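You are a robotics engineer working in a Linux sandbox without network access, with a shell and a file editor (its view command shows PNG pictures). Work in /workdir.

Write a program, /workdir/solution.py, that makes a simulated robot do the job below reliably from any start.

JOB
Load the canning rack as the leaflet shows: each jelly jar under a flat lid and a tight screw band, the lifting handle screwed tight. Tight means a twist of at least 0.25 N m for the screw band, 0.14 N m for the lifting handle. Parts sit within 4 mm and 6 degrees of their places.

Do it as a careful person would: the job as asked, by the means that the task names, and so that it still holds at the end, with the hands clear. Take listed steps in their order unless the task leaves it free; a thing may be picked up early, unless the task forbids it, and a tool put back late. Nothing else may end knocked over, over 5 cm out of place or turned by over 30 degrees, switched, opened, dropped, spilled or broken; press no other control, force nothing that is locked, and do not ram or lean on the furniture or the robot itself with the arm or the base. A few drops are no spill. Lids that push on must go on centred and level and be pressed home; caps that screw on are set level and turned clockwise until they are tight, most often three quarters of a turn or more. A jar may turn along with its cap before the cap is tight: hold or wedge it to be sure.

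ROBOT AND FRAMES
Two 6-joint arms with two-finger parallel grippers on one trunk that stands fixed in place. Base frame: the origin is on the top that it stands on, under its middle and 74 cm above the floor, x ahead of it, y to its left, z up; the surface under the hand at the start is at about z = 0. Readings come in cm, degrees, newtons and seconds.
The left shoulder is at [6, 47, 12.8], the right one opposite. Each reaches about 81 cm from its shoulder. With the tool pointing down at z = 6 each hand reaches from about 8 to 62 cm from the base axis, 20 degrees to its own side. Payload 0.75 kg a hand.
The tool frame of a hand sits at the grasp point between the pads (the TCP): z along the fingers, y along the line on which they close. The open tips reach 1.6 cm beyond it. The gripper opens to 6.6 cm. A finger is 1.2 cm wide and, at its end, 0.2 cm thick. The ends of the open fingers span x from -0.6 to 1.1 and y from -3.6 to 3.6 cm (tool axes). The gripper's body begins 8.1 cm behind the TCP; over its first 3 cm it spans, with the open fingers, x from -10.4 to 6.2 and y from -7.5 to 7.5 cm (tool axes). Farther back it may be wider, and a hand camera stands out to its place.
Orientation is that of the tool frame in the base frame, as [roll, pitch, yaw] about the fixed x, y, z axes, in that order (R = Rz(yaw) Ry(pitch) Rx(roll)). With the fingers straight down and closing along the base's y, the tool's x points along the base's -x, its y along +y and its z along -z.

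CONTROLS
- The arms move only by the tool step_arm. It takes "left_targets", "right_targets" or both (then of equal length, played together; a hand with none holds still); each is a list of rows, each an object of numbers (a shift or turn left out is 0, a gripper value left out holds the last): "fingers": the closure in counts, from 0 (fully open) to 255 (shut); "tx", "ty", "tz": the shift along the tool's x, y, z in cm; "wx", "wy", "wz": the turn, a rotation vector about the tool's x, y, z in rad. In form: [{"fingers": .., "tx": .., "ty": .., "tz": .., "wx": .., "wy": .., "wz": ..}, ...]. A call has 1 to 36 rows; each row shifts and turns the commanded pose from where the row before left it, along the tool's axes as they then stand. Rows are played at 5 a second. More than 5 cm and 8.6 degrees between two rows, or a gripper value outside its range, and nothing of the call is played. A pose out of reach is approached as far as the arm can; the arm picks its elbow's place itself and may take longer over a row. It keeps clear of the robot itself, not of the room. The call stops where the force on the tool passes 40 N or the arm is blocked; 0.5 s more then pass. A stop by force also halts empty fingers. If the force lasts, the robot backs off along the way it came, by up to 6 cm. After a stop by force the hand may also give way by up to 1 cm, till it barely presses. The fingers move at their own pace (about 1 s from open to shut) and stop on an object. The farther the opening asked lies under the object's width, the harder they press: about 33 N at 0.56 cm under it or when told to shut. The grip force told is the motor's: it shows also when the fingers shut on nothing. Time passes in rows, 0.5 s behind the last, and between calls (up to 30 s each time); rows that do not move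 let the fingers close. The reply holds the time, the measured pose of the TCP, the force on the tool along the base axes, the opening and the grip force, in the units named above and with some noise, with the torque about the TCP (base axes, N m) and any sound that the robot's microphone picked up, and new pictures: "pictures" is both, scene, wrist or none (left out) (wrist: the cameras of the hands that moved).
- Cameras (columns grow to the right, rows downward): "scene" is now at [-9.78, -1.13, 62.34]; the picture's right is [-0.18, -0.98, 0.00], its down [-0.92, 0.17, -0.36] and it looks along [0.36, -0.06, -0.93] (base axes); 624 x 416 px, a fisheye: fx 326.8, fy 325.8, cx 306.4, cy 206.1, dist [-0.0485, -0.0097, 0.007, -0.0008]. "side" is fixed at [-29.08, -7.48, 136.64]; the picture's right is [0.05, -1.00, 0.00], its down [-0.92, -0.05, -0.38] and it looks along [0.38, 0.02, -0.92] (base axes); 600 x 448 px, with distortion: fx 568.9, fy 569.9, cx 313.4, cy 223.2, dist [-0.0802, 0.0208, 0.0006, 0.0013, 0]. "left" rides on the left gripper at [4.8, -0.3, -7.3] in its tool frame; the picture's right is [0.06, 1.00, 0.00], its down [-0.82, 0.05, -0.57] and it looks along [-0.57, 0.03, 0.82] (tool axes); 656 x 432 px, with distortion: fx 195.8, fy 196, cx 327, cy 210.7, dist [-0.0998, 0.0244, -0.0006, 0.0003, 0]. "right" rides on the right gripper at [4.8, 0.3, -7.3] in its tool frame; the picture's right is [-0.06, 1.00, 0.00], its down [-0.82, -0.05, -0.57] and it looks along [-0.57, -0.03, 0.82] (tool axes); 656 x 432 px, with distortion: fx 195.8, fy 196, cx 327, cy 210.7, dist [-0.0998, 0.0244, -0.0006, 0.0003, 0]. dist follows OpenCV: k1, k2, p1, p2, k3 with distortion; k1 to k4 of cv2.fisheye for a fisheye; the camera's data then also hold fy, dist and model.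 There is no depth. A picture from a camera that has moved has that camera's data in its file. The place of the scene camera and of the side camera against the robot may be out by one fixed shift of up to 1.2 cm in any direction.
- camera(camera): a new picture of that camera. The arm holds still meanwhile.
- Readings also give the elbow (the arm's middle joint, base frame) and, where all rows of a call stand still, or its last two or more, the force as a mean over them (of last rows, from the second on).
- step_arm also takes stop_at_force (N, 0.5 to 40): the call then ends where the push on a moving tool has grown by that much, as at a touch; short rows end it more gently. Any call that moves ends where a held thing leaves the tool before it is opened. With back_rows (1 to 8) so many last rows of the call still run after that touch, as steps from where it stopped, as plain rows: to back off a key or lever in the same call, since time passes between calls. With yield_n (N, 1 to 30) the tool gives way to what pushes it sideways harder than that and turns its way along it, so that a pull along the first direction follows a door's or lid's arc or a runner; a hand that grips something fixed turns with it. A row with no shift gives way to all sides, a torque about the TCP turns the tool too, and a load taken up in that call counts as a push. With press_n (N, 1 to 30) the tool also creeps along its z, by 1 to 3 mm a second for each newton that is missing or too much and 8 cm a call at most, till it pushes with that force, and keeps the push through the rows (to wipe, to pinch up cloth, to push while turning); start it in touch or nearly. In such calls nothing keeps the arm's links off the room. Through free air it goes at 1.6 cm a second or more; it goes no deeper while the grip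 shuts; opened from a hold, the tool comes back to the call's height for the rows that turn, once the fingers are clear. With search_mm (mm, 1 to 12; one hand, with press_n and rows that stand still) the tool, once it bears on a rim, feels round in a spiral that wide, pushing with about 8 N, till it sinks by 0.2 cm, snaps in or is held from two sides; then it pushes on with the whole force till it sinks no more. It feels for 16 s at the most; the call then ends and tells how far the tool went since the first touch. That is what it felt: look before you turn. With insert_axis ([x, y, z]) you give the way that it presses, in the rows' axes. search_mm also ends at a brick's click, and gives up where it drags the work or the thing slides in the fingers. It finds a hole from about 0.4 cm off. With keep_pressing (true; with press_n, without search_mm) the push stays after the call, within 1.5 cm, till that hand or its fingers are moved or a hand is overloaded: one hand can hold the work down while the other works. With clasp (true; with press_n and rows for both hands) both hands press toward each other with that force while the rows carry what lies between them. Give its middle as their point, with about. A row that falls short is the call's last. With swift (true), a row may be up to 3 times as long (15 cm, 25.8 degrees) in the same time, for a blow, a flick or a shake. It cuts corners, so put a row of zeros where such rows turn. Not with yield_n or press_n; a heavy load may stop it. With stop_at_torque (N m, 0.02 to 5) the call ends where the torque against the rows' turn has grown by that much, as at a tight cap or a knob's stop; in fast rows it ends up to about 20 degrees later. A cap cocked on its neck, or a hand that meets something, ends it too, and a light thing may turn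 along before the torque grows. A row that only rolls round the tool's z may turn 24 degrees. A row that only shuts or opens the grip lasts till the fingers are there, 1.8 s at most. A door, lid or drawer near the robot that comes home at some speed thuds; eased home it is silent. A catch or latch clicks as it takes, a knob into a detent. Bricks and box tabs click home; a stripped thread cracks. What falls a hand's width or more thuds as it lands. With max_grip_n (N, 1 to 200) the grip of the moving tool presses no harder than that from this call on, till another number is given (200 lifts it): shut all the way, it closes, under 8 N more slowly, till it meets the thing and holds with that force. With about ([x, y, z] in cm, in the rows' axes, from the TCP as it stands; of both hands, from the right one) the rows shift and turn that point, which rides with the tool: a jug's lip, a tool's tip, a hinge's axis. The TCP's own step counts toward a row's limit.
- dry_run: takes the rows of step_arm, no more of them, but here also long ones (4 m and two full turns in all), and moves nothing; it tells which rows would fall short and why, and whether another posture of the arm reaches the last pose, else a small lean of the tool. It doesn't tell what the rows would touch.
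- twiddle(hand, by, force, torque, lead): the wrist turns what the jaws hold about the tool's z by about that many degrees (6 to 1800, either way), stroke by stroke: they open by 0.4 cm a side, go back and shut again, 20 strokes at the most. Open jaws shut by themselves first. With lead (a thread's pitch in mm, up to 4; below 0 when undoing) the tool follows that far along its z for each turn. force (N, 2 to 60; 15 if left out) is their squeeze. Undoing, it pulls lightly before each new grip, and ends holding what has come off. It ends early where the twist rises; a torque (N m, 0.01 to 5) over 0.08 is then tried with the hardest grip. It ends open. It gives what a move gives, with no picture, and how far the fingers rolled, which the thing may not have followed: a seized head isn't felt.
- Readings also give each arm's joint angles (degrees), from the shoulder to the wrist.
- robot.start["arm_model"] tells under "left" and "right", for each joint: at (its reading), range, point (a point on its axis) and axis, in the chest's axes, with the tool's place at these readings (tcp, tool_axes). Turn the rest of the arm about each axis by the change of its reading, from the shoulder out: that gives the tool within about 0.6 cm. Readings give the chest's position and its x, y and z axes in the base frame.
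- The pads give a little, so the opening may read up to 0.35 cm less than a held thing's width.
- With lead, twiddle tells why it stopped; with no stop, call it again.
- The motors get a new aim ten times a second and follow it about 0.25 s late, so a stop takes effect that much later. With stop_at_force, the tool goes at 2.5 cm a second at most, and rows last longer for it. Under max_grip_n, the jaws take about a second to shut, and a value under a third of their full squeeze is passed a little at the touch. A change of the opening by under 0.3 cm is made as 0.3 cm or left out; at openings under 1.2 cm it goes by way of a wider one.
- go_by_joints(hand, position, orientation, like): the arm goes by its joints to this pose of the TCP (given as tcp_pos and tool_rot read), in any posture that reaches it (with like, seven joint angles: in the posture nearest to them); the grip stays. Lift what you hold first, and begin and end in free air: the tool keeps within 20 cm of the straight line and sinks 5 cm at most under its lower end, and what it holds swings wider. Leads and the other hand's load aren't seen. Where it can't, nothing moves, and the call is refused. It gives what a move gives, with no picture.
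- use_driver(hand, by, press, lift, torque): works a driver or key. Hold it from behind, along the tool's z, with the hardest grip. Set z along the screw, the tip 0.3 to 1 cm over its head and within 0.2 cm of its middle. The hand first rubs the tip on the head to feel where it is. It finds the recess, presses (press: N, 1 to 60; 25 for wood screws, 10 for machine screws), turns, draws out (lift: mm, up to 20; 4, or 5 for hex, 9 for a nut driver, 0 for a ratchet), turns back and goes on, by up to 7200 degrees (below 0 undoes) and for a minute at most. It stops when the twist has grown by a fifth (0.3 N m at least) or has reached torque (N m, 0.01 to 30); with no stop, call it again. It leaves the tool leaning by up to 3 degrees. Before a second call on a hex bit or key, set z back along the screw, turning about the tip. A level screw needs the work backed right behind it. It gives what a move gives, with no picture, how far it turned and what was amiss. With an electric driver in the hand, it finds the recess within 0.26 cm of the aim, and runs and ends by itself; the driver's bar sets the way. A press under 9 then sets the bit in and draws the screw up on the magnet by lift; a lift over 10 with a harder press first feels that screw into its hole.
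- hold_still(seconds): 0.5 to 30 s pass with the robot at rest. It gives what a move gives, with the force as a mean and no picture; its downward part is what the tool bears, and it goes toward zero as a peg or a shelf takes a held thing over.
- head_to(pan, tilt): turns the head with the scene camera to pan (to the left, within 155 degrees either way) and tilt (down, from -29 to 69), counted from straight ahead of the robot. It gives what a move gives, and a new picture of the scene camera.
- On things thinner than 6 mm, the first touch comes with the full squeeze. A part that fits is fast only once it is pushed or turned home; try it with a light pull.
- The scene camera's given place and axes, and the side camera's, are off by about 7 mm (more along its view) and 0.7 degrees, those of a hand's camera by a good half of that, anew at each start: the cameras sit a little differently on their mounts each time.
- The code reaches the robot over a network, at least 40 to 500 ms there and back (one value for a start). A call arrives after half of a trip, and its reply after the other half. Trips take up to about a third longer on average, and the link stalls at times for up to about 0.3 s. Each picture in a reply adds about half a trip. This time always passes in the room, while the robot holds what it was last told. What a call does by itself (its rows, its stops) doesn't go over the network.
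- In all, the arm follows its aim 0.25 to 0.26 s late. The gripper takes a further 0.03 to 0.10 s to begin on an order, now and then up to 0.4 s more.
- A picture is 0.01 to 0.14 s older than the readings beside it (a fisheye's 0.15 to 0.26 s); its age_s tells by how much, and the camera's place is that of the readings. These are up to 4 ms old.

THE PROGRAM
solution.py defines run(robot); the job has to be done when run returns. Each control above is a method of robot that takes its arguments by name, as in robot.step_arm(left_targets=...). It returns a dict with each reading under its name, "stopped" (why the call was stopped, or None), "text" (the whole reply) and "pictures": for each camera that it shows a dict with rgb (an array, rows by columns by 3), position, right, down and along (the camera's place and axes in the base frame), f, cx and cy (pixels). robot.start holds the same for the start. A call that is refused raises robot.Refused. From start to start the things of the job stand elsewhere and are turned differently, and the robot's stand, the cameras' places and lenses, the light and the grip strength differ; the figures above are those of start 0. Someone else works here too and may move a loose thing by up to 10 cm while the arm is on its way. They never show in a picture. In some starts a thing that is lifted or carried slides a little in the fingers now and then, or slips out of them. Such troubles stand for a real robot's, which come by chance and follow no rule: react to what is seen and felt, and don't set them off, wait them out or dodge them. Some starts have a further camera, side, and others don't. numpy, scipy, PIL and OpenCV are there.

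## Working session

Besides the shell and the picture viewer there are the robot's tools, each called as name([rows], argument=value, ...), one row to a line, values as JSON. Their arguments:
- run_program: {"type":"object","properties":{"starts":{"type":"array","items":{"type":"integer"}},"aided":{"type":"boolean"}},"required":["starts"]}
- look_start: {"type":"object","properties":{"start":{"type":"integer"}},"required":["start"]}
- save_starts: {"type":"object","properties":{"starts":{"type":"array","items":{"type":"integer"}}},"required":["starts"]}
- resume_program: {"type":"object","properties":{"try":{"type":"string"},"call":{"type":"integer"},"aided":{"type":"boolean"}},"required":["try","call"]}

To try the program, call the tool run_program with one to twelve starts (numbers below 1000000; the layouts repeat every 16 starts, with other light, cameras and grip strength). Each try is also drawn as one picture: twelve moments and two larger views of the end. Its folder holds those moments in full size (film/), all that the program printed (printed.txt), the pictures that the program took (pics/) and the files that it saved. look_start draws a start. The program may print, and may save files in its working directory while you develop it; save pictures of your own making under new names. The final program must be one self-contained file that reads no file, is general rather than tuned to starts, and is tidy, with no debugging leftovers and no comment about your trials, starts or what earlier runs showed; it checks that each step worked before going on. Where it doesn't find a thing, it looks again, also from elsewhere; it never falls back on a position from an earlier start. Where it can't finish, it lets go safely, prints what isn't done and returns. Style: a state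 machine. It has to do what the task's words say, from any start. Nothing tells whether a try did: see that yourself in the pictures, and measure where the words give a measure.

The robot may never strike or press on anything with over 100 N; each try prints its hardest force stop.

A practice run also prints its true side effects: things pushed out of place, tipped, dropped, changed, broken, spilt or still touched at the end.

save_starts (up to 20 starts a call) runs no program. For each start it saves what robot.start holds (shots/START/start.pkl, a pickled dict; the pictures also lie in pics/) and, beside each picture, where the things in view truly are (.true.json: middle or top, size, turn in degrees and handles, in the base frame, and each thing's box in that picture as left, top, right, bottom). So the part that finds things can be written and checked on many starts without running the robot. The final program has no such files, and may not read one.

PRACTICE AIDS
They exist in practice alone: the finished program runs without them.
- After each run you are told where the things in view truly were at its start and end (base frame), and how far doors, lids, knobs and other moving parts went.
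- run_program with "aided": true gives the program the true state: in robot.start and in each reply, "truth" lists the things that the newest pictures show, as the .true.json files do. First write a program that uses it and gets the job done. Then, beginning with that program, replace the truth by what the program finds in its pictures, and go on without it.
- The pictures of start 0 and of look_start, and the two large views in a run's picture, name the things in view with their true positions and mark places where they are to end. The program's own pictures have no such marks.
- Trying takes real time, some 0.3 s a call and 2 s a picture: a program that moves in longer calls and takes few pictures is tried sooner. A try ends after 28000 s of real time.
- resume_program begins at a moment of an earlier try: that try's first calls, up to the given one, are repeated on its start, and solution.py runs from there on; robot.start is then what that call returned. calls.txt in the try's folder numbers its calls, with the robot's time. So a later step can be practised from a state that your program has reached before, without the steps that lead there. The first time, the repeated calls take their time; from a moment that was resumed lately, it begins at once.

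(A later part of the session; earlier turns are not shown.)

```bash
cd /workdir; cat src/d_arm.py
```

```text
# ---------------------------------------------------------------- one arm

class Trouble(Exception):
    """A step did not work out; it may be tried again."""


class Arm:
    """Moves one hand to true poses, making up for the play of its joints."""

    def __init__(self, robot, side, calibration):
        start = robot.start
        self.robot, self.side = robot, side
        self.sign = 1 if side == "left" else -1
        self.shoulder = np.array(start["chest position"]) + start["arm_model"][side]["point"][1]
        self.read(start)
        self.aim = self.q.copy()
        self.play, self.bias, self.sag = JOINT_PLAY.copy(), np.zeros(6), np.zeros(6)
        self.goal, self.load, self.width = self.q, None, 0.0
        view = View(start["pictures"][side])
        p, R = forward(self.q)
        self.model = ArmModel(calibration, int(side == "right"), self.shoulder,
                              R.T @ (view.p - self.shoulder - p), R.T @ view.R)

    def read(self, reply):
        R = Rotation.from_euler("xyz", reply[self.side + "_tool_rot"], degrees=True).as_matrix()
        self.q = inverse(reply[self.side + "_tcp_pos"] - self.shoulder, R)
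        self.opening = reply[self.side + "_opening"]
        self.twist = reply[self.side + "_moment"][2]

    @property
    def p(self):
        return self.model.tool(self.q)[0]

    @property
    def R(self):
        return self.model.tool(self.q)[1]

    @property
    def heading(self):
        return heading_of(-self.R[:, 0])

    def bearing(self, p):
        return heading_of(p - self.shoulder)

    def polar(self, bearing, radius, z):
        return at_height(self.shoulder + radius * towards(bearing), z)

    def reaches(self, p, R):
        q = self.model.joints(p, R)
        return bool(np.all(q > JOINT_LOW) and np.all(q < JOINT_HIGH))

    def eased(self, p, R):
        """The orientation R, leant outwards as far as it takes to reach p."""
        across = towards(self.bearing(p) - np.pi / 2)
        for angle in np.arange(0, 30) * DEG:
            leant = from_vector(across * angle) @ R
            if self.model.joints(p, leant)[2] > JOINT_LOW[2]:
                return leant
        return R

    def send(self, rows, **options):
        try:
            reply = self.robot.step_arm(**{self.side + "_targets": rows}, **options)
        except self.robot.Refused as refusal:
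            raise Trouble(f"the {self.side} arm refused a move: {refusal}")
        self.read(reply)
        if reply["stopped"] or any("out of reach" in key for key in reply):
            self.aim = self.q.copy()
            raise Trouble(f"the {self.side} hand was stopped: {reply['stopped'] or 'out of reach'}")
        return reply

    def command(self, aims, rest=0, **options):
        """Plays joint aims, in as many rows as the limits ask for."""
        steps = [self.aim]
        for aim in aims:
            (p0, R0), (p1, R1) = forward(steps[-1]), forward(aim)
            turn = max(angle_between(R0, R1), abs(aim[5] - steps[-1][5]))
            most = 23 * DEG if np.array_equal(aim[:5], steps[-1][:5]) else 8.2 * DEG
            parts = np.ceil(max(np.linalg.norm(p1 - p0) / 4.5, turn / most, 1))
            steps.extend(np.linspace(steps[-1], aim, int(parts) + 1)[1:])
        steps += steps[-1:] * rest
        for first in range(0, len(steps) - 1, 36):
            poses = [forward(step) for step in steps[first:first + 37]]
            rows = [np.r_[R0.T @ (p1 - p0), to_vector(R0.T @ R1)] for (p0, R0), (p1, R1) in zip(poses, poses[1:])]
            rows = [dict(zip(("tx", "ty", "tz", "wx", "wy", "wz"), row.round(6).tolist())) for row in rows]
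            reply = self.send(rows, **options)
            self.aim = steps[first + len(rows)]
        return reply

    def follow(self, path, rest=0, free=True):
        """Follows joint angles, each aim leading its joint by the play; in free air it learns that play."""
        before, q, aim, way, aims = self.q, self.q, self.aim, np.zeros(6), []
        for target in np.clip(path, JOINT_LOW[5] - 2 * DEG, JOINT_HIGH + 2 * DEG):
            moves = np.abs(target - q) > 0.05 * DEG
            way = np.where(moves, np.sign(target - q), way)
            q = np.where(moves, target, q)
            aim = np.where(moves, q + self.bias + way * self.play, aim)
            aims.append(aim)
        self.goal = q
        reply = self.command(aims, rest)
        if free:
            stuck = (self.q - before) / (q - before + 1e-9) < 0.3
            short = 0.7 * (q - self.q) * np.abs(way) + 0.15 * JOINT_PLAY * way * stuck
            play = np.clip(self.play + short * way / 2, 0.6 * JOINT_PLAY, 2 * JOINT_PLAY)
            self.bias, self.play = self.bias + short - way * (play - self.play), play
            self.sag = self.sag + 0.15 * (self.bias - self.sag) * np.abs(way)
        return reply

    def line(self, p, R, step, start=None):
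        """Joint angles along a straight line of the tool."""
        p0, R0 = self.model.tool(self.q if start is None else start)
        turn = to_vector(R @ R0.T)
        count = int(np.ceil(max(np.linalg.norm(p - p0) / step, np.linalg.norm(turn) / (5 * DEG), 1)))
        return [self.model.joints(p0 + t * (p - p0), from_vector(t * turn) @ R0)
                for t in np.arange(1, count + 1) / count]

    def arc(self, p, R, start=None):
        """Joint angles along a curve round the shoulder, the wrist turning evenly."""
        q0, q1 = self.q if start is None else start, self.model.joints(p, R)
        p0, R0 = self.model.tool(q0)
        ends = np.array([[self.bearing(end), gap(end, self.shoulder), end[2]] for end in (p0, p)])
        swing, roll = ends[1, 0] - ends[0, 0], q1[5] - q0[5]
        rest = to_vector((rot_z(swing) @ R0 @ rot_z(roll)).T @ R)
        turn = max(abs(swing - roll), abs(roll) / 1.5) + np.linalg.norm(rest)
        count = int(np.ceil(max(np.linalg.norm(p - p0) / 3.0, turn / (7.5 * DEG), 1)))
        path = []
        for t in np.arange(1, count + 1) / count:
            on_way = self.polar(*(ends[0] + t * (ends[1] - ends[0])))
            turned = rot_z(t * swing) @ R0 @ rot_z(t * roll) @ from_vector(t * rest)
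            path.append(self.model.joints(on_way, self.eased(on_way, turned)))
        return path

    def swing(self, p, R, start=None):
        """Joint angles of a way on which all joints turn evenly."""
        q0, q1 = self.q if start is None else start, self.model.joints(p, R)
        return list(np.linspace(q0, q1, int(np.max(np.abs(q1 - q0)) / (4 * DEG)) + 2)[1:])

    def move(self, p, R, step=1.5):
        self.follow(self.line(p, R, step))

    def trimmed(self, p, R, slack):
        """Joint angles for a pose; large joints within slack stay, and the wrist makes up for them."""
        q = self.model.joints(p, R)
        q[:3] = np.where(np.abs(q - self.q)[:3] < np.array(slack) * DEG, self.q[:3], q[:3])
        tcp, axes = self.model.tool(q)
        wrist = tcp - HAND * axes[:, 2]
        along = unit(p - wrist)
        return self.model.joints(wrist + HAND * along, turn_onto(R[:, 2], along) @ R)

    def settle(self, p, R, across=0.07, along=0.25):
        """Corrects the pose till the tool is within these distances of it, across and along the fingers."""
        for _ in range(8):
            miss = R.T @ (p - self.p)
            if np.hypot(*miss[:2]) < across and abs(miss[2]) < along and angle_between(R, self.R) < 1.2 * DEG:
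                return
            self.follow([self.trimmed(p, R, (0.25, along, 0.25))], rest=1)
        if np.linalg.norm(p - self.p) > 0.8:
            raise Trouble(f"the {self.side} hand does not get to {np.round(p, 1)}")

    def creep(self, p, R, way, step):
        """Goes along way to p a short step at a time, till it meets something; tells how much is left."""
        learnt, stalls, left = (self.bias, self.play, self.sag), 0, (p - self.p) @ way
        while left > 0.12 and stalls < 3:
            asked = left / np.ceil(left / step)
            self.follow([self.trimmed(p - (left - asked) * way, R, (0.2, 0, 0.12))], rest=1)
            left, gain = (p - self.p) @ way, left - (p - self.p) @ way
            learnt, stalls = ((self.bias, self.play, self.sag), 0) if gain > 0.4 * asked else (learnt, stalls + 1)
        self.bias, self.play, self.sag = learnt
        return left

    def screw(self, axis, roll, force):
        """Rolls the wrist to an angle over an upright axis, pressing down by the springs of shoulder and elbow."""
        q = self.model.joints(at_height(axis, self.p[2]), facing(self.heading))
        levers = gap(axis, self.shoulder) - np.array([0, UPPER_ARM * np.sin(q[1] + UPPER_BEND)])
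        aim = (q + self.bias)[:5]
        aim[1:3] += force * levers / JOINT_SPRING + [self.play[1], 0]
        self.command([np.r_[aim, self.aim[5]], np.r_[aim, roll]], rest=1)

    def roll_to(self, angle):
        self.command([np.r_[self.aim[:5], angle]], rest=1)

    def relax(self):
        """Aims each joint at the middle of its play, so that it neither pushes nor drifts."""
        self.command([self.q + (self.bias + 2 * self.sag) / 3])

    def set_fingers(self, opening, **options):
        counts = float(np.clip(255 * (1 - opening / FULL_OPENING), 0, 255))
        self.send([{"fingers": counts}, {"fingers": counts}], **options)

    def close_on(self, kind, width):
        self.relax()
        self.set_fingers(0, max_grip_n=kind.squeeze)
        self.width = width
        if abs(self.opening - width) > 0.35:
            raise Trouble(f"the fingers did not get the {kind.name}")

    def release(self, opening=FULL_OPENING):
        self.relax()
        self.load = None
        self.set_fingers(opening, max_grip_n=200)

    def still_holds(self):
        return abs(self.opening - self.width) < min(0.45, 0.75 * self.width)

    def look(self):
        """A picture of the hand camera in its true pose, the fingers marked as blind."""
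        reply = self.send([{"tz": 0.0}], pictures="wrist")
        view = View(reply["pictures"].get(self.side) or self.robot.camera(camera=self.side)["pictures"][self.side])
        view.p, view.R = self.model.camera(self.q)
        p, R = self.model.mount()
        for solid in finger_solids(self.opening):
            corners = np.clip(view.pixels((solid - p) @ R), -3000, 3000).astype(np.int32)
            cv2.fillConvexPoly(view.blind, cv2.convexHull(corners), 1.0)
        return view

    def check_rack(self, view):
        """Learns from the holes of the rack in a fresh view; tells whether they were seen."""
        calibration = self.model.calibration
        sighting = sight_rack(view, calibration.rack, calibration.rack_turn)
        good = sighting is not None and self.model.add_rack(self.q, sighting)
        view.p, view.R = self.model.camera(self.q)
        return good
```

```bash
cd /workdir; cat src/e_room.py
```

```text
# ---------------------------------------------------------------- room to move

def block(front, rear, step):
    """Points on the skin of a block between two rectangles, each given as z, x0, x1, y0, y1."""
    points = []
    for t in np.linspace(0, 1, int(abs(front[0] - rear[0]) / step) + 2):
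        z, x0, x1, y0, y1 = np.array(front) * (1 - t) + np.array(rear) * t
        xs, ys = (np.linspace(low, high, int((high - low) / step) + 2) for low, high in ((x0, x1), (y0, y1)))
        points += [(x, y, z) for x in xs for y in ys if t in (0, 1) or x in xs[[0, -1]] or y in ys[[0, -1]]]
    return np.array(points)


FINGER = np.r_[block((1.6, -0.28, 0.82, 0, 0.25), (-2.4, -1.6, 1.75, 0.3, 2.0), 0.6),
               block((-2.4, -1.6, 1.75, 0.3, 2.0), (-4.5, -2.5, 2.5, 0.4, 2.8), 1.1),
               block((-4.5, -2.5, 2.5, 0.4, 2.8), (-7.4, -2.2, 2.2, 0.4, 2.7), 1.5)]
BODY = np.r_[block((-7.4, -2.8, 2.8, -7.5, 7.5), (-10, -2.8, 2.8, -7.5, 7.5), 1.6),
             block((-7.1, 2.8, 6.2, -1.4, 1.4), (-9.4, 2.8, 6.2, -1.4, 1.4), 1.3),
             block((-8.6, -4.2, 1.5, -2.4, 2.4), (-13.5, -4.2, 1.5, -2.4, 2.4), 2.5),
             block((-9.8, -11.3, -9, -2.6, 2.6), (-13.5, -9, -4, -2.6, 2.6), 1.5),
             block((-13.5, -3, 3, -3, 3), (-23, -3, 3, -3, 3), 2.5)]


@lru_cache
def hand_shape(opening):
    finger = FINGER + [0, opening / 2, 0]
    return np.r_[finger, finger * [1, -1, 1], BODY]


def arm_shape(arm, p, R, opening=FULL_OPENING):
    """Points on the skin of a hand in a pose, and of its forearm."""
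    q = arm.model.joints(p, R)
    elbow = arm.shoulder + UPPER_ARM * (rot_z(q[0]) @ rot_y(q[1] + UPPER_BEND))[:, 2]
    forearm = np.linspace(p - HAND * R[:, 2], elbow, 10)[:, None] + 3.3 * CIRCLE @ (rot_z(q[0]) @ rot_y(q[1] + q[2])).T
    return np.r_[p + hand_shape(opening) @ R.T, forearm.reshape(-1, 3)]


def outline_of(thing):
    """Points round both ends and the middle of a part."""
    ring = thing.kind.radius * CIRCLE @ turn_onto(UP, thing.axis).T
    return np.concatenate([thing.p + thing.axis * thing.kind.height * t + ring for t in (0, 0.5, 1)])


def columns_of(thing):
    """Upright cylinders (x, y, radius, top) that enclose a part."""
    kind, tilt = thing.kind, np.sin(lean(thing.axis))
    along = np.linspace(kind.height, 0, int(kind.height * tilt / 1.5) + 1 + thing.astray)
    return [(*point[:2], kind.radius, point[2] + kind.radius * tilt) for point in thing.p + along[:, None] * thing.axis]


def distance_to(points, columns):
    """The least distance, up to 4, of some points from some upright cylinders."""
    low, high = points.min(axis=0) - 4, points.max(axis=0) + 4
    centres, radii = columns[:, :2], columns[:, 2:3]
    near = columns[np.all((centres + radii > low[:2]) & (centres - radii < high[:2]), axis=1) & (columns[:, 3] > low[2])]
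    beside = np.hypot(points[:, None, 0] - near[:, 0], points[:, None, 1] - near[:, 1]) - near[:, 2]
    return float(np.maximum(beside, points[:, None, 2] - near[:, 3]).min(initial=4.0))


def hold_of(kind, pitch=0.0):
    """How an upright part sits in a hand that takes it from above at this pitch, in the tool frame."""
    axis = facing(0, pitch).T @ UP
    return Thing(kind, [kind.offset, 0, PAD_Z] - axis * (kind.grip - PAD_Z), axis)


def pose_for(load, point, heading):
    """The pose of a hand whose load stands upright with its underside at point."""
    R = facing(heading)
    R = turn_onto(R @ load.axis, UP) @ R
    return point - R @ load.p, R


def entry_of(kind, p, R):
    """Where the fingers of a grip from above are drawn back just clear of the part."""
    return p + R[:, 2] * (kind.height - kind.grip + TIP + 0.7) / R[2, 2]


def side_pose(point, heading, elevation):
    """The pose in which the pads pinch point, the fingers coming in along heading and sloping down."""
    R = facing(heading, elevation - np.pi / 2)
    return point - R @ [PAD_X, 0, PAD_Z], R


def way_in(p, R):
    """The poses by which a slanting hand comes to a grip: high behind it, behind it, at it."""
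    return [(p - 6 * R[:, 2] + 8 * UP, R), (p - 6 * R[:, 2], R), (p - 3 * R[:, 2], R), (p, R)]


def pinches(thing):
    """All ways to pinch a part: the point between the pads, the hand's directions across and along, and the width."""
    kind, level = thing.kind, unit(np.cross(thing.axis, UP) + [1e-9, 0, 0])
    for outward in (from_vector(thing.axis * turn) @ level for turn in np.arange(0, 360, 15) * DEG):
        for height, width, least, most in ANY_GRIPS[kind] if abs(outward[2]) < 0.3 else ():
            for slant in (slant for slant in range(-174, 181, 6) if least <= abs(slant) <= most):
                yield thing.p + height * thing.axis, outward, from_vector(outward * slant * DEG) @ -thing.axis, width
        for across in (thing.axis, -thing.axis) if kind in (LID, BAND) and abs(thing.axis[2]) < 0.6 else ():
            yield thing.middle + (kind.radius - 0.7) * outward, across, -outward, kind.height


def laying(load):
    """How a load is laid on the table as upright as the hand allows: the tilt that is left in degrees, the direction
    in the tool frame that then points up, and the height of the TCP."""
    turn, outline = unit(to_vector(turn_onto(load.axis, -UP)) + 1e-9), outline_of(load)
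    for tilt in (0, *TOPPLING) if load.kind in (LID, BAND) else (0, 90):
        up = from_vector(turn * tilt * DEG) @ load.axis
        resting, clear = -(outline @ up).min(), 0.6 - (BODY @ up).min()
        if clear - resting < 2.3 * (tilt in TOPPLING) and up[2] < 0:
            return tilt, up, max(resting, clear)
    return 180, -UP, outline[:, 2].max()


def laid(load, point, heading):
    """The pose of a hand as it lays its load on point."""
    _, up, height = laying(load)
    R = turn_onto(facing(heading) @ up, UP) @ facing(heading)
    return at_height(point - R @ load.middle, height), R


def any_grips(thing):
    """Poses in which a hand could take a part however it lies, with their widths; those that help most come first."""
    floor, grips = outline_of(thing)[:, 2].min() + (-0.2 if thing.kind is LID else 0.2), []
    for point, across, along, width in pinches(thing):
        if lean(-along) < 72 * DEG:
            R = np.c_[np.cross(across, along), across, along]
            p = point - R @ [PAD_X, 0, 0.8]
            short = floor - p[2] - (hand_shape(opening_for(width)) @ R[2]).min()
            if short < 0.85:
                p = p + max(short, 0) * UP
                tilt, up, _ = laying(thing.relative(p, R))
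                cost = tilt / 60 + 1.5 * (tilt > 70) + 0.5 * (lean(-along) ** 2 + lean(-up) ** 2) + 4 * abs(across[2])
                grips.append((cost + 0.5 * (width == thing.kind.height), p, R, width))
    return sorted(grips, key=lambda grip: grip[0])


def opening_for(width):
    return min(width + 1.4, FULL_OPENING)


def approach(thing, p, R):
    """The poses by which a hand comes to a part however it lies: above, then just clear of it."""
    entry = p - (thing.kind.radius + 1.8) * R[:, 2]
    return at_height(entry, max(entry[2] + 4, 13)), entry


class Room:
    """What stands on the table and in the rack, and how the hands get at it."""

    MAST = [(0, 0, 5.6, 5.5), (0, 0, 4.3, 13), (-2, 0, 3.2, 35), (-6, 0, 4, 60)]

    def __init__(self, calibration, arms):
        self.calibration, self.arms = calibration, arms
        self.scenery, self.things, self.guesses, self.racked = [], [], [], {}
        self.phantoms, self.mishaps, self.upset = [], [], set()

    # ------------------------------------------------------------ what is where

    def place(self, number):
        return self.calibration.rack if number == STUD else self.calibration.cup(number)

    def record(self, number, thing):
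        self.racked[thing.kind, number] = thing.relative(self.calibration.rack, rot_z(self.calibration.rack_turn))

    def part(self, kind, number):
        return self.racked[kind, number].carried(self.calibration.rack, rot_z(self.calibration.rack_turn))

    def parts(self):
        return self.things + [self.part(*key) for key in self.racked]

    def loose(self, kind):
        return [thing for thing in self.things if thing.kind is kind]

    def empty(self, kind):
        return [number for number in kind.places if (kind, number) not in self.racked]

    def due(self, kind):
        """How many parts of a kind must still be on the table."""
        return max(len(self.empty(kind)) - sum(arm.load is not None and arm.load.kind is kind for arm in self.arms), 0)

    def missing(self):
        return [kind for kind in LEAFLET_ORDER if len(self.loose(kind)) < self.due(kind)]

    def find(self, view, centre, half):
        """What looks like loose parts in a view, leaving out the robot, the rack and the leaflet."""
        rack, blind = self.calibration.rack, view.blind.copy()
        screens = self.MAST[:2] + [(*rack[:2], PLATE_R + 0.5, CUP_Z)] + [column for column in self.scenery if column[3] > 1]
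        screens += [column for key in self.racked for column in columns_of(self.part(*key))]
        for x, y, _ in (arm.shoulder for arm in self.arms):
            screens += [(x, y, 10.8, 2), (x, y, 6, 9), (x, y, 3.5, 16), (x - 12, y, 6, 6), (x - 17, y, 6, 6)]
        for x, y, radius, top in screens:
            view.hide(np.r_[radius * CIRCLE, radius * CIRCLE + top * UP] + [x, y, 0])
        found, view.blind = find_things(view, centre, half), blind
        return [thing for thing in found if all(gap(thing.middle, screen) > screen[2] + 0.5 for screen in screens)]

    def update(self, found, doubted):
        """Takes in the parts found in a view; doubted ones that were not found stay only while some are missing."""
        for thing in doubted:
            thing.score, thing.looks = 0.0, 0
        things = found + [thing for thing in self.things
                          if all(gap(thing.middle, new.middle) > (4 if new.kind is thing.kind else 2.5) for new in found)]
        self.things = sorted(things, key=lambda thing: -bool(thing.looks) - thing.score)
        self.things = [thing for kind in LEAFLET_ORDER for thing in self.loose(kind)[:self.due(kind)]]

    def survey(self, view):
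        """Takes stock from a view of the whole table."""
        self.scenery = find_scenery(view, self.calibration.rack)
        for arm in self.arms:
            view.hide(arm.p + 1.15 * hand_shape(FULL_OPENING) @ arm.R.T)
        self.guesses = self.find(view, np.add(TABLE_HIGH, TABLE_LOW) / 2, np.subtract(TABLE_HIGH, TABLE_LOW) / 2 + 4)
        found = [thing for thing in distinct(self.guesses) if thing.score > LEAST_GUESS[thing.kind]
                 and not any(other.kind is thing.kind and gap(other.middle, thing.middle) < 2 for other in self.phantoms)]
        self.update(found, self.things)

    def refresh(self, view, centre):
        """Measures the loose parts round centre in the view of a hand, and returns them."""
        known = [thing for thing in self.things if gap(thing.middle, centre) < 14 and view.shows(thing)]
        self.guesses = self.find(view, centre, 18)
        located = [(locate(view, guess), guess in known) for guess in self.guesses + known]
        seen = distinct(thing for thing, expected in located if thing and (expected or thing.score > 0.76))
        self.update(seen, known)
        return [thing for thing in seen if thing in self.things]

    def suspects(self, kind):
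        """Where the last view hinted at a part of a kind that is not accounted for."""
        guesses = [guess for guess in self.guesses if guess.kind is kind and guess.score > 0.45 * LEAST_GUESS[kind]
                   and all(gap(guess.middle, thing.middle) > 3 for thing in self.things)]
        return [guess.middle for guess in distinct(guesses)[:3]]

    def screen(self, view):
        """Tells a view what the parts in the rack hide from it."""
        view.screens = [(x, y, radius - 0.1, top - 0.3) for key in self.racked for x, y, radius, top in columns_of(self.part(*key))]
        return view

    def examine(self, views, kind, centre, leniency):
        """Takes in the parts of a kind that views from all round centre show, however they lie."""
        racked, loose = [self.part(*key) for key in self.racked if key[0] is kind], []
        for thing in find_anyhow([self.screen(view) for view in views], kind, centre, leniency):
            number = min(kind.places, key=lambda number: gap(self.place(number), thing.p))
            if number in self.empty(kind) and self.is_seated(thing, number):
                self.record(number, Thing(kind, thing.p))
            elif all(np.linalg.norm(thing.middle - other.middle) > 1.2 for other in racked):
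                thing.looks = thing.looks if gap(thing.middle, centre) < 4.5 else 1
                loose.append(self.at_rest(thing))
        self.update(loose, [])

    def is_seated(self, thing, number):
        kind = thing.kind
        if kind in BELOW and (BELOW[kind], number) not in self.racked:
            return False
        axis = self.part(JAR, number).p if kind in BELOW else self.place(number)
        return (lean(thing.axis) < 6 * DEG and gap(thing.p, axis) < (0.3 if kind is LID else 0.6)
                and SEAT_Z[kind] - 0.4 < thing.p[2] < TOUCH_Z[kind] + 0.3)

    def at_rest(self, thing):
        """A part put exactly as it rests on the table or on a peg, if it nearly is so; else it is astray."""
        kind, slack = thing.kind, 14 if distance_to(outline_of(thing) * [1, 1, 0], self.columns(thing.middle)) > 0 else 6
        rests = [(UP, z + kind.height / 2) for z in (LID_RESTS if kind is LID else [0])] + [(-UP, kind.height / 2)]
        rests += [(unit(thing.axis * [1, 1, 0] + 1e-9), kind.radius)] * (kind in (JAR, HANDLE))
        for axis, z in rests if gap(thing.middle, self.calibration.rack) > PLATE_R + 1 else ():
            if axis @ thing.axis > np.cos(slack * DEG) and abs(thing.middle[2] - z) < 0.25 + slack / 50:
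                return thing.moved(at_height(thing.middle, z), axis)
        thing.astray = True
        return thing

    # ------------------------------------------------------------ what is in the way

    def columns(self, ignore=None):
        """All that is in the way, but for the parts round the point ignore."""
        rack = self.calibration.rack
        columns = self.MAST + self.scenery + [(*rack[:2], PLATE_R, PLATE_Z), (*rack[:2], 0.9, STUD_Z)]
        columns += [(*self.place(number)[:2], CUP_R + 0.2, CUP_Z) for number in CUPS]
        columns += [(*arm.shoulder[:2], *size) for arm in self.arms for size in ((10.2, 2.5), (8.5, 21))]
        for thing in self.parts():
            if ignore is None or gap(thing.middle, ignore) > 2:
                columns += columns_of(thing)
        return np.array(columns)

    def ceiling(self):
        """The height above which a hand passes over all parts, even over a lost one that lies on others."""
        lost = any(kind in self.upset for kind in self.missing())
        return max([JAR.height + PLATE_Z + 5.5 * lost] + [column[3] for thing in self.parts() for column in columns_of(thing)])

    def clearance(self, arm, poses, ignore=None, load=None, opening=FULL_OPENING):
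        """How close an arm, and a load given in the frame of its hand, come to anything in these poses."""
        columns, least = self.columns(ignore), np.inf
        for p, R in poses:
            shape = arm_shape(arm, p, R, opening)
            shape = shape if load is None else np.r_[shape, outline_of(load.carried(p, R))]
            least = min(least, distance_to(shape, columns), p[2] + (BODY @ R[2]).min(), max(WALL_Y - np.abs(shape[:, 1]).max(), 0.3))
        return least

    def dislike(self, p, R):
        """How much a pose is like those that a hand was bound for when something went wrong."""
        return sum(np.exp(-(angle_between(R, other_R) / (25 * DEG)) ** 2)
                   for other_p, other_R in self.mishaps if gap(p, other_p) < 9)

    # ------------------------------------------------------------ plans

    def plan_heading(self, arm, load, point, liked=0.0, spare=0.0):
        """Score and heading of the best pose in which a load stands at point; liked counts from the arm's bearing."""
        options, bearing = [], arm.bearing(point)
        for turn in np.arange(-165, 166, 15) * DEG:
            p, R = pose_for(load, point, bearing + turn)
            entry = entry_of(load.kind, p, R)
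            if arm.reaches(p, R) and arm.reaches(entry + spare * towards(bearing), R):
                room = self.clearance(arm, [(p, R), (entry, R), (entry + 5 * UP, R)], point)
                if room > 0.2 + spare / 2:
                    options.append((min(room, 2.5) - 0.3 * abs(turn - liked) - self.dislike(p, R), bearing + turn))
        return max(options, default=None)

    def can_grip(self, arm, thing, spare=0.5):
        """Whether the hand can take a part with its fingers straight down."""
        return self.plan_heading(arm, hold_of(thing.kind), thing.p, spare=spare) is not None

    def plan_grip(self, arm, thing, liked=0.0):
        """The pose in which to take an upright part from above, leaning only if there is little room."""
        options = []
        for pitch in np.array([0, 10, -10, 20, -20, 28, -28]) * DEG:
            hold = hold_of(thing.kind, pitch)
            plan = self.plan_heading(arm, hold, thing.p, liked, spare=0.5 if pitch else 0)
            if plan:
                options.append((plan[0] - 3 * abs(pitch) - bool(pitch), pose_for(hold, thing.p, plan[1])))
                if options[-1][0] > 0.3:
                    break
        return max(options, key=lambda option: option[0])[1] if options else None

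    def free_spots(self, kind, arms):
        """Places on the table for a part within reach of these arms, the roomiest first."""
        columns = self.columns()
        spots = np.mgrid[4:42:1.0, -45:45:1.0].reshape(2, -1).T
        radii = np.array([np.linalg.norm(spots - arm.shoulder[:2], axis=1) for arm in arms])
        room = (np.linalg.norm(spots[:, None] - columns[:, :2], axis=2) - columns[:, 2]
                - np.clip(columns[:, 3] - 3, 0, 6) * 0.3).min(axis=1) - kind.radius
        score = np.minimum(room, 9) - 0.3 * np.maximum(radii.max(axis=0) - 48, 0) - 0.3 * np.maximum(12 - spots[:, 0], 0)
        usable = (room > 0.5) & (radii.min(axis=0) > 22) & (radii.max(axis=0) < 58)
        return [Thing(kind, at_height(spots[k], 0)) for k in np.argsort(-score) if usable[k]][:90]

    def plan_relay(self, arm, taker):
        """A spot, and a heading, at which arm sets its load down for taker."""
        for spot in self.free_spots(arm.load.kind, [arm, taker]):
            plan = self.can_grip(taker, spot) and self.plan_heading(arm, arm.load, spot.p, spare=0.5)
            if plan:
                return spot, plan[1]
        return None

    def side_grips(self, arm, point, headings, elevations, sweep):
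        """Slanting grips on point that stay clear while turned by sweep either way: room, heading, elevation."""
        grips = []
        for heading in headings:
            for elevation in elevations:
                poses = [side_pose(point, heading - sweep, elevation)] + way_in(*side_pose(point, heading + sweep, elevation))
                if all(arm.reaches(*pose) for pose in poses):
                    grips.append((self.clearance(arm, poses, point), heading, elevation))
        return [grip for grip in grips if grip[0] > 0.3]

    def plan_two_hands(self, axis):
        """Which arm holds the jar at axis and which turns its band, each with its heading and elevation."""
        low, high, best = at_height(axis, HOLD_Z), at_height(axis, TURN_Z), (-np.inf, None)
        for holder, turner in (self.arms, self.arms[::-1]):
            holds = self.side_grips(holder, low, np.arange(0, 360, 10) * DEG, np.array([19, 23, 27, 32]) * DEG, 0)
            turns = holds and self.side_grips(turner, high, turner.bearing(axis) + np.arange(-70, 71, 10) * DEG,
                                              np.array([45, 55, 65, 75]) * DEG, SWEEP)
            shapes = [arm_shape(holder, *side_pose(low, *hold[1:]), 5.8) for hold in holds]
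            for turn_room, heading, elevation in turns:
                poses = [side_pose(high, heading + side, elevation) for side in (-SWEEP, SWEEP)]
                tree = cKDTree(np.concatenate([arm_shape(turner, *pose, 5.8) for pose in poses]))
                cost = 0.2 * abs(elevation - 58 * DEG) + 0.4 * self.dislike(*poses[1])
                for (hold_room, *hold), shape in zip(holds, shapes):
                    rooms = np.minimum([hold_room, turn_room, tree.query(shape, distance_upper_bound=3)[0].min() - 0.1], 2)
                    score = rooms.min() + 0.2 * rooms.mean() - cost - 0.4 * self.dislike(*side_pose(low, *hold))
                    if rooms.min() > 0.15 and score > best[0]:
                        best = score, ((holder, *hold), (turner, heading, elevation))
        return best[1]

    def plan_any_grip(self, thing):
        """The arm, pose and width with which to take a part however it lies."""
        best = -np.inf, None
        for cost, p, R, width in any_grips(thing):
            above, entry = approach(thing, p, R)
            for arm in (arm for arm in self.arms if 1.5 - cost > best[0] and arm.reaches(p, R) and arm.reaches(entry, R)):
                ways = ([(p + 0.5 * UP, R)], [(point, R) for point in (p - 1.6 * R[:, 2], entry, above, p + 3 * UP, p + 8 * UP)])
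                rooms = np.minimum([self.clearance(arm, way, thing.middle, opening=opening_for(width)) for way in ways], 1.5)
                score = rooms.mean() - 4 * max(0.15 - rooms.min(), 0) - cost - 1.5 * self.dislike(p, R) - 0.01 * gap(p, arm.shoulder)
                if rooms.min() > -0.25 and score > best[0]:
                    best = score, (arm, p, R, width)
        return best[1]

    def plan_laying(self, arm, taker):
        """A spot, and a heading, at which arm lays down a load that it holds anyhow, for taker."""
        load = arm.load
        for spot in self.free_spots(load.kind, [arm, taker]):
            options = []
            for turn in np.arange(-165, 166, 15) * DEG if self.can_grip(taker, spot) else ():
                p, R = laid(load, spot.p, arm.bearing(spot.p) + turn)
                poses = way_in(p, R) + [(p + 9 * UP, R)]
                if all(arm.reaches(*pose) for pose in poses):
                    room, q = self.clearance(arm, poses, load=load), arm.model.joints(p, R)
                    cost = 0.5 * abs(q[3]) + 0.1 * abs(q[5]) + 0.3 * q[4] + self.dislike(p, R)
                    options += [(min(room, 2) - cost, arm.bearing(spot.p) + turn)] if room > 0.5 else []
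            if options:
                return spot, max(options)[1]
        return None
```

```bash
cd /workdir; sed -n 1,330p src/f_job.py
```

```text
# ---------------------------------------------------------------- the job

class Job:
    """The state machine: each state is a method that returns the next state."""

    def __init__(self, robot):
        self.robot = robot
        self.calibration = Calibration()
        self.arms = [Arm(robot, side, self.calibration) for side in ("left", "right")]
        self.room = Room(self.calibration, self.arms)
        self.calibrated, self.tight, self.rounds = set(), set(), Counter()
        self.arm = self.thing = self.number = self.unchecked = self.last_seen = None
        self.troubles = self.fumbles = self.searches = self.progress = self.idle = 0
        self.state = self.survey

    def step(self):
        try:
            self.state = self.state()
        except (Trouble, ValueError, self.robot.Refused) as trouble:
            print(f"{self.state.__name__}: {trouble}")
            self.troubles, self.idle = self.troubles + 1, self.idle + 3
            self.room.mishaps += [arm.model.tool(arm.goal) for arm in self.arms]
            if self.thing is not None:
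                self.room.upset.add(self.thing.kind)
                self.last_seen = self.arm.p if self.arm.load is None else self.arm.load.carried(self.arm.p, self.arm.R).middle
            self.state = self.recover
        self.idle += 1
        if len(self.room.racked) + len(self.tight) > self.progress:
            self.progress, self.idle, self.searches = len(self.room.racked) + len(self.tight), 0, 0
            self.room.mishaps.clear()
        if self.state and self.idle > PATIENCE:
            self.state = self.give_up

    # ------------------------------------------------------------ getting about

    def other(self, arm):
        return self.arms[arm is self.arms[0]]

    def nearest(self, point):
        return min(self.arms, key=lambda arm: gap(arm.shoulder, point))

    def cruising_height(self, arm):
        depth = TIP if arm.load is None else max(TIP, -(outline_of(arm.load) @ arm.R[2]).min())
        return self.room.ceiling() + 1.5 + depth

    def room_along(self, arm, path):
        other, poses = self.other(arm), [arm.model.tool(q) for q in path]
        tree = cKDTree(arm_shape(other, other.p, other.R))
        between = min(tree.query(arm_shape(arm, *pose), distance_upper_bound=5)[0].min() for pose in poses)
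        return min(self.room.clearance(arm, poses, load=arm.load), between - 1)

    def detours(self, arm, p, R):
        """Ways to a pose by way of a higher one nearer the shoulder."""
        ends = (arm.p, arm.R), (p, R)
        bearings = [share * arm.bearing(end) for share in (1, 0.7) for end in (p, arm.p)]
        for radius, height, bearing, (end, turned) in product((35, 27, 20), (26, 36), bearings, ends):
            way = arm.swing(arm.polar(bearing, radius, height), rot_z(bearing - arm.bearing(end)) @ turned)
            if np.all(way[-1] > JOINT_LOW - 0.05) and np.all(way[-1] < JOINT_HIGH + 0.05):
                yield way + arm.swing(p, R, way[-1])

    def clearest(self, arm, ways, p, R):
        """The first of some ways to a pose, or of the detours, that has room enough, or else the one with the most."""
        best = -0.5, None
        for way in chain(ways, self.detours(arm, p, R)):
            room = self.room_along(arm, way)
            if room > min(1.4, self.room_along(arm, way[:1] + way[-1:]) - 0.3) and room > 0:
                return way
            best = max(best, (room, way), key=lambda option: option[0])
        if best[1] is None:
            raise Trouble(f"the {arm.side} hand finds no clear way")
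        return best[1]

    def rise(self, arm, height):
        above = at_height(arm.p, height)
        if arm.p[2] < height - 0.5:
            arm.move(above, arm.eased(above, arm.R))

    def travel(self, arm, p, R):
        """Takes a hand that points down up, over everything and down to a pose."""
        height = self.cruising_height(arm)
        self.rise(arm, height)
        over = at_height(p, max(p[2], height))
        R_over, detour = arm.eased(over, R), []
        for end, turned in ((arm.p, arm.R), (over, R)):
            point = arm.polar(arm.bearing(end), 30, max(end[2], 16))
            detour += arm.arc(point, turned, detour[-1] if detour else None)
        path = self.clearest(arm, [arm.arc(over, R_over), detour + arm.arc(over, R_over, detour[-1])], over, R_over)
        arm.follow(path + (arm.line(p, arm.eased(p, R), 1.5, path[-1]) if p[2] < over[2] else []))

    def swing(self, arm, p, R):
        """Changes between upright and slanting poses."""
        arm.follow(self.clearest(arm, [arm.swing(p, R)], p, R))

    def park(self, arm):
        p, R = arm.polar(0, 28, 22), facing(0)
        if lean(-arm.R[:, 2]) > 42 * DEG or abs(arm.q[3]) > 60 * DEG:
            self.rise(arm, 16)
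            self.swing(arm, p, R)
        elif np.linalg.norm(arm.p - p) > 2 or angle_between(arm.R, R) > 10 * DEG:
            self.travel(arm, p, R)

    def take_over(self, arm):
        self.park(self.other(arm))
        self.arm = arm
        return arm

    def withdraw(self, arm, distance, opening=FULL_OPENING):
        """Opens the hand and draws it back along its fingers."""
        arm.release(opening)
        arm.move(arm.p - distance * arm.R[:, 2], arm.R, step=0.8)

    # ------------------------------------------------------------ looking

    def scan(self, point):
        """Looks with the nearest hand for parts round a point of the table."""
        arm = self.take_over(self.nearest(point))
        bearing, radius = arm.bearing(point), gap(point, arm.shoulder)
        for reach in (radius - 8, radius - 18, radius - 28):
            p, R = arm.polar(bearing, np.clip(reach, 24, 48), 21), facing(bearing, 25 * DEG * (radius < 28))
            if self.room.clearance(arm, [(p, R)], load=arm.load) > 1.5:
                self.travel(arm, p, R)
                return self.room.refresh(arm.look(), point)
        return []

    def look_round(self, kind, point):
        """Looks at a place from all sides for parts of a kind, however they lie."""
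        arm, views = self.take_over(self.nearest(point)), []
        height = max(14, self.cruising_height(arm))
        for turn in np.arange(150, -151, -60) * DEG * np.sign(wrap(arm.heading - arm.bearing(arm.p)) + 1e-9):
            way = towards(arm.bearing(point) + turn)
            bearing, radius = arm.bearing(point - 3 * way), gap(point - 3 * way, arm.shoulder)
            p = arm.polar(bearing, np.clip(radius, 23.5 - 2.5 * np.cos(turn), 57), height)
            R = facing(bearing + np.clip(wrap(heading_of(point + way - p) - bearing), -160 * DEG, 160 * DEG))
            if self.room.clearance(arm, [(p, arm.eased(p, R))], load=arm.load) > 1:
                self.travel(arm, p, R)
                views.append(arm.look())
        if len(views) > 1:
            self.room.examine(views, kind, point, 0.05 * min(self.searches, 3))

    def hints(self, kind):
        """Places where a missing part may be, the likeliest first."""
        rack = self.calibration.rack
        yield from self.room.suspects(kind)
        if kind in self.room.upset:
            yield from [self.last_seen] if self.last_seen is not None else []
            yield from [rack] + [rack + 8 * towards(self.calibration.rack_turn + turn * DEG) for turn in range(0, 360, 60)]
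        for y in (0, 20, 40, 60, -20, -40, -60):
            for x in (2, 21, 40, 56):
                if kind in self.room.missing() and all(gap((x, y), arm.shoulder) > 12 for arm in self.arms):
                    self.scan(np.array([x, y, 0.0]))
                    yield from self.room.suspects(kind)

    def spot_again(self, arm, thing):
        """Measures a loose part where it was last seen; None if it is no longer there."""
        seen = self.room.refresh(arm.look(), thing.middle)
        return next((other for other in seen if other.kind is thing.kind and gap(other.middle, thing.middle) < 4), None)

    def view_place(self, arm, number):
        """Looks at a place of the rack from its outer side, so that nothing held hides it; also tells if the rack was seen."""
        def awkwardness(heading):
            beside = at_height(target + 4.5 * towards(heading), height)
            return 3 * (not arm.reaches(beside, facing(heading))) - min(gap(beside, self.calibration.rack), 10)

        target, height = self.room.place(number), self.cruising_height(arm) + 1.5
        for heading in sorted(arm.bearing(target) + np.array([160, -160, 120, -120, 80, -80, 40, -40, 0]) * DEG, key=awkwardness)[:6]:
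            p, R = at_height(self.room.place(number) + 4.5 * towards(heading), height), facing(heading)
            if self.room.clearance(arm, [(p, arm.eased(p, R))], load=arm.load) > 1:
                self.travel(arm, p, R)
                view = arm.look()
                self.calibration.loosen_rack(0.15, 0.5 * DEG)
                yield view, arm.check_rack(view)

    def see_part(self, arm, kind, number):
        """Measures a part in the rack and notes where it is; None if it isn't there."""
        for tries, (view, _) in enumerate(islice(self.view_place(arm, number), 3)):
            guess = Thing(kind, at_height(self.room.place(number), (TOUCH_Z[kind] + SEAT_Z[kind]) / 2))
            thing = measure(view, guess, free_height=kind in (BAND, HANDLE), spread=1.0 + 0.6 * tries)
            if thing is not None and (kind is LID or gap(thing.p, guess.p) < 0.7):
                self.room.record(number, thing)
                return thing
        return None

    def see_load(self, arm, view):
        if not arm.still_holds():
            raise Trouble(f"the {arm.load.kind.name} has left the fingers")
        arm.load = measure_held(view, arm.load, arm.p, arm.R)

    # ------------------------------------------------------------ gripping and setting down

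    def grip(self, arm, kind, p, R, width, slack=0.35):
        """Lines the hand up with a grip, goes in along the fingers and closes them."""
        arm.settle(p - R[:, 2] * ((p - arm.p) @ R[:, 2]), R, across=0.12, along=0.5)
        if arm.creep(p, R, R[:, 2], step=0.6) > slack:
            raise Trouble(f"the fingers met something at the {kind.name}")
        arm.close_on(kind, width)

    def lift(self, arm, thing):
        """Takes up a part that has just been gripped, and so drawn between the fingers."""
        load = thing.relative(arm.p, arm.R)
        crosswise = abs(load.axis[1]) < 0.7
        arm.load = posed_at(load.kind, load.middle * [1, 0, 1], unit(load.axis * [crosswise, not crosswise, crosswise]))
        self.fumbles = 0
        arm.move(arm.p + 2 * UP, arm.R, step=0.7)

    def set_down(self, arm, point, heading, entry):
        """Lowers the load onto point, lined up from the height entry on."""
        self.travel(arm, *pose_for(arm.load, at_height(point, entry + 1.5), heading))
        if arm.load.kind is not LID:
            self.see_load(arm, arm.look())
        p, R = pose_for(arm.load, at_height(point, entry + 0.5), heading)
        arm.move(p, R, step=0.5)
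        arm.settle(p, R)
        if arm.creep(*pose_for(arm.load, point - 0.1 * UP, heading), -UP, step=0.45) > 0.6:
            raise Trouble(f"the {arm.load.kind.name} does not come down")

    def let_go(self, arm, kind):
        self.withdraw(arm, kind.height - kind.grip + TIP + 1)

    def regrip(self, thing, liked):
        """Takes hold of a part in the rack from above."""
        arm, kind = self.take_over(self.nearest(thing.p)), thing.kind
        self.unchecked = kind, self.number
        plan = self.room.plan_heading(arm, hold_of(kind), thing.p, liked, spare=-0.5)
        if plan is None:
            raise Trouble(f"the {kind.name} in the rack cannot be gripped")
        p, R = pose_for(hold_of(kind), thing.p, plan[1])
        self.travel(arm, entry_of(kind, p, R), R)
        self.grip(arm, kind, p, R, kind.width)

    def wind_back(self, arm, kind, axis):
        """Grips a part that is being screwed on anew, crosswise to the last grip so as to centre it."""
        arm.release(min(kind.width + 1.5, FULL_OPENING))
        for roll in (270 * DEG, 0):
            arm.settle(at_height(axis, SEAT_Z[kind] + kind.grip + 0.2), facing(arm.heading), across=0.17, along=0.25)
            if roll:
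                arm.relax()
                arm.roll_to(arm.aim[5] - roll)
        arm.close_on(kind, kind.width)

    # ------------------------------------------------------------ states: taking stock

    def survey(self):
        """Finds the rack, the loose parts and what else stands about, with the arms out of the way."""
        for arm in sorted(self.arms, key=lambda arm: -arm.sign * arm.p[1]):
            self.park(arm)
        scene = View(self.robot.head_to(pan=(0, 12, -12)[self.troubles % 3], tilt=62)["pictures"]["scene"])
        rack, ready = find_rack(scene), len(self.calibrated) == 2
        if rack is None and not ready:
            raise Trouble("the rack is not to be seen")
        if rack is not None and gap(rack, self.calibration.rack) > 4:
            self.calibration.put_rack(rack)
        elif rack is not None and ready:
            scene.p += self.calibration.rack - rack
        self.room.survey(scene)
        if not ready:
            return self.calibrate
        return self.search if self.room.missing() else self.choose

    def calibrate(self):
        """Lets each hand look at the rack's holes and at its own fingers."""
        for arm in sorted(set(self.arms) - self.calibrated, key=lambda arm: gap(arm.shoulder, self.calibration.rack)):
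            self.take_over(arm)
            views, sightings = [], 0
            for short, aside, z, turn, pitch in CALIBRATION_POSES:
                rack = self.calibration.rack
                bearing = arm.bearing(rack)
                p = arm.polar(bearing, min(gap(rack, arm.shoulder), 52) - short, z) + aside * towards(bearing + np.pi / 2)
                self.travel(arm, p, facing(bearing + turn * DEG, pitch * DEG))
                views.append(arm.look())
                sightings += arm.check_rack(views[-1])
                if sightings >= 4 and arm.model.add_fingers(views, arm.opening):
                    self.calibrated.add(arm)
                    break
            else:
                raise Trouble(f"the {arm.side} hand does not see the rack well")
        return self.survey

    def search(self):
        """Looks with the hand cameras for the parts that the survey has missed."""
        for kind in self.room.missing():
            tried = []
            for point in self.hints(kind):
                if kind in self.room.missing() and all(gap(point, other) > 4 for other in tried):
                    tried.append(point)
                    self.look_round(kind, point)
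        self.searches += bool(self.room.missing())
        self.room.upset.update(self.room.missing())
        return self.choose

    def inspect(self):
        """Checks the place of the rack that was last worked on."""
        kind, number = self.unchecked
        holder = next((arm for arm in self.arms if arm.load is not None), None)
        seen = self.see_part(self.take_over(holder or self.nearest(self.room.place(number))), kind, number)
        self.unchecked, self.number = None, number
        if seen is None:
            self.tight.discard((kind, number))
            self.thing = self.room.racked.pop((kind, number), None)
            if self.thing is not None:
                raise Trouble(f"the {kind.name} is not in its place")
        elif kind is LID and gap(seen.p, self.room.part(JAR, number).p) > 0.33:
            del self.room.racked[kind, number]
            seen.astray = True
            self.room.update([seen], [])
        elif seen.p[2] > SEAT_Z[kind] + 0.25:
            self.tight.discard((kind, number))
        return self.choose

    # ------------------------------------------------------------ states: what to do next

    def choose(self):
        """Picks the next step in the leaflet's order."""
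        if self.unchecked:
            return self.inspect
        for arm in self.arms:
            if arm.load is not None:
                self.take_over(arm)
                return self.deliver
        for kind in LEAFLET_ORDER:
            slack = [number for number in self.slack(kind) if (kind, number) in self.room.racked]
            for number in slack:
                self.thing, self.number = self.room.part(kind, number), number
                if kind is HANDLE or (self.thing.p[2] > SEAT_Z[BAND] + 0.17 and self.rounds[number] < 2):
                    return self.take_hold
            if self.room.empty(kind):
                return self.assign(kind)
            if slack:
                self.number = slack[self.troubles % len(slack)]
```

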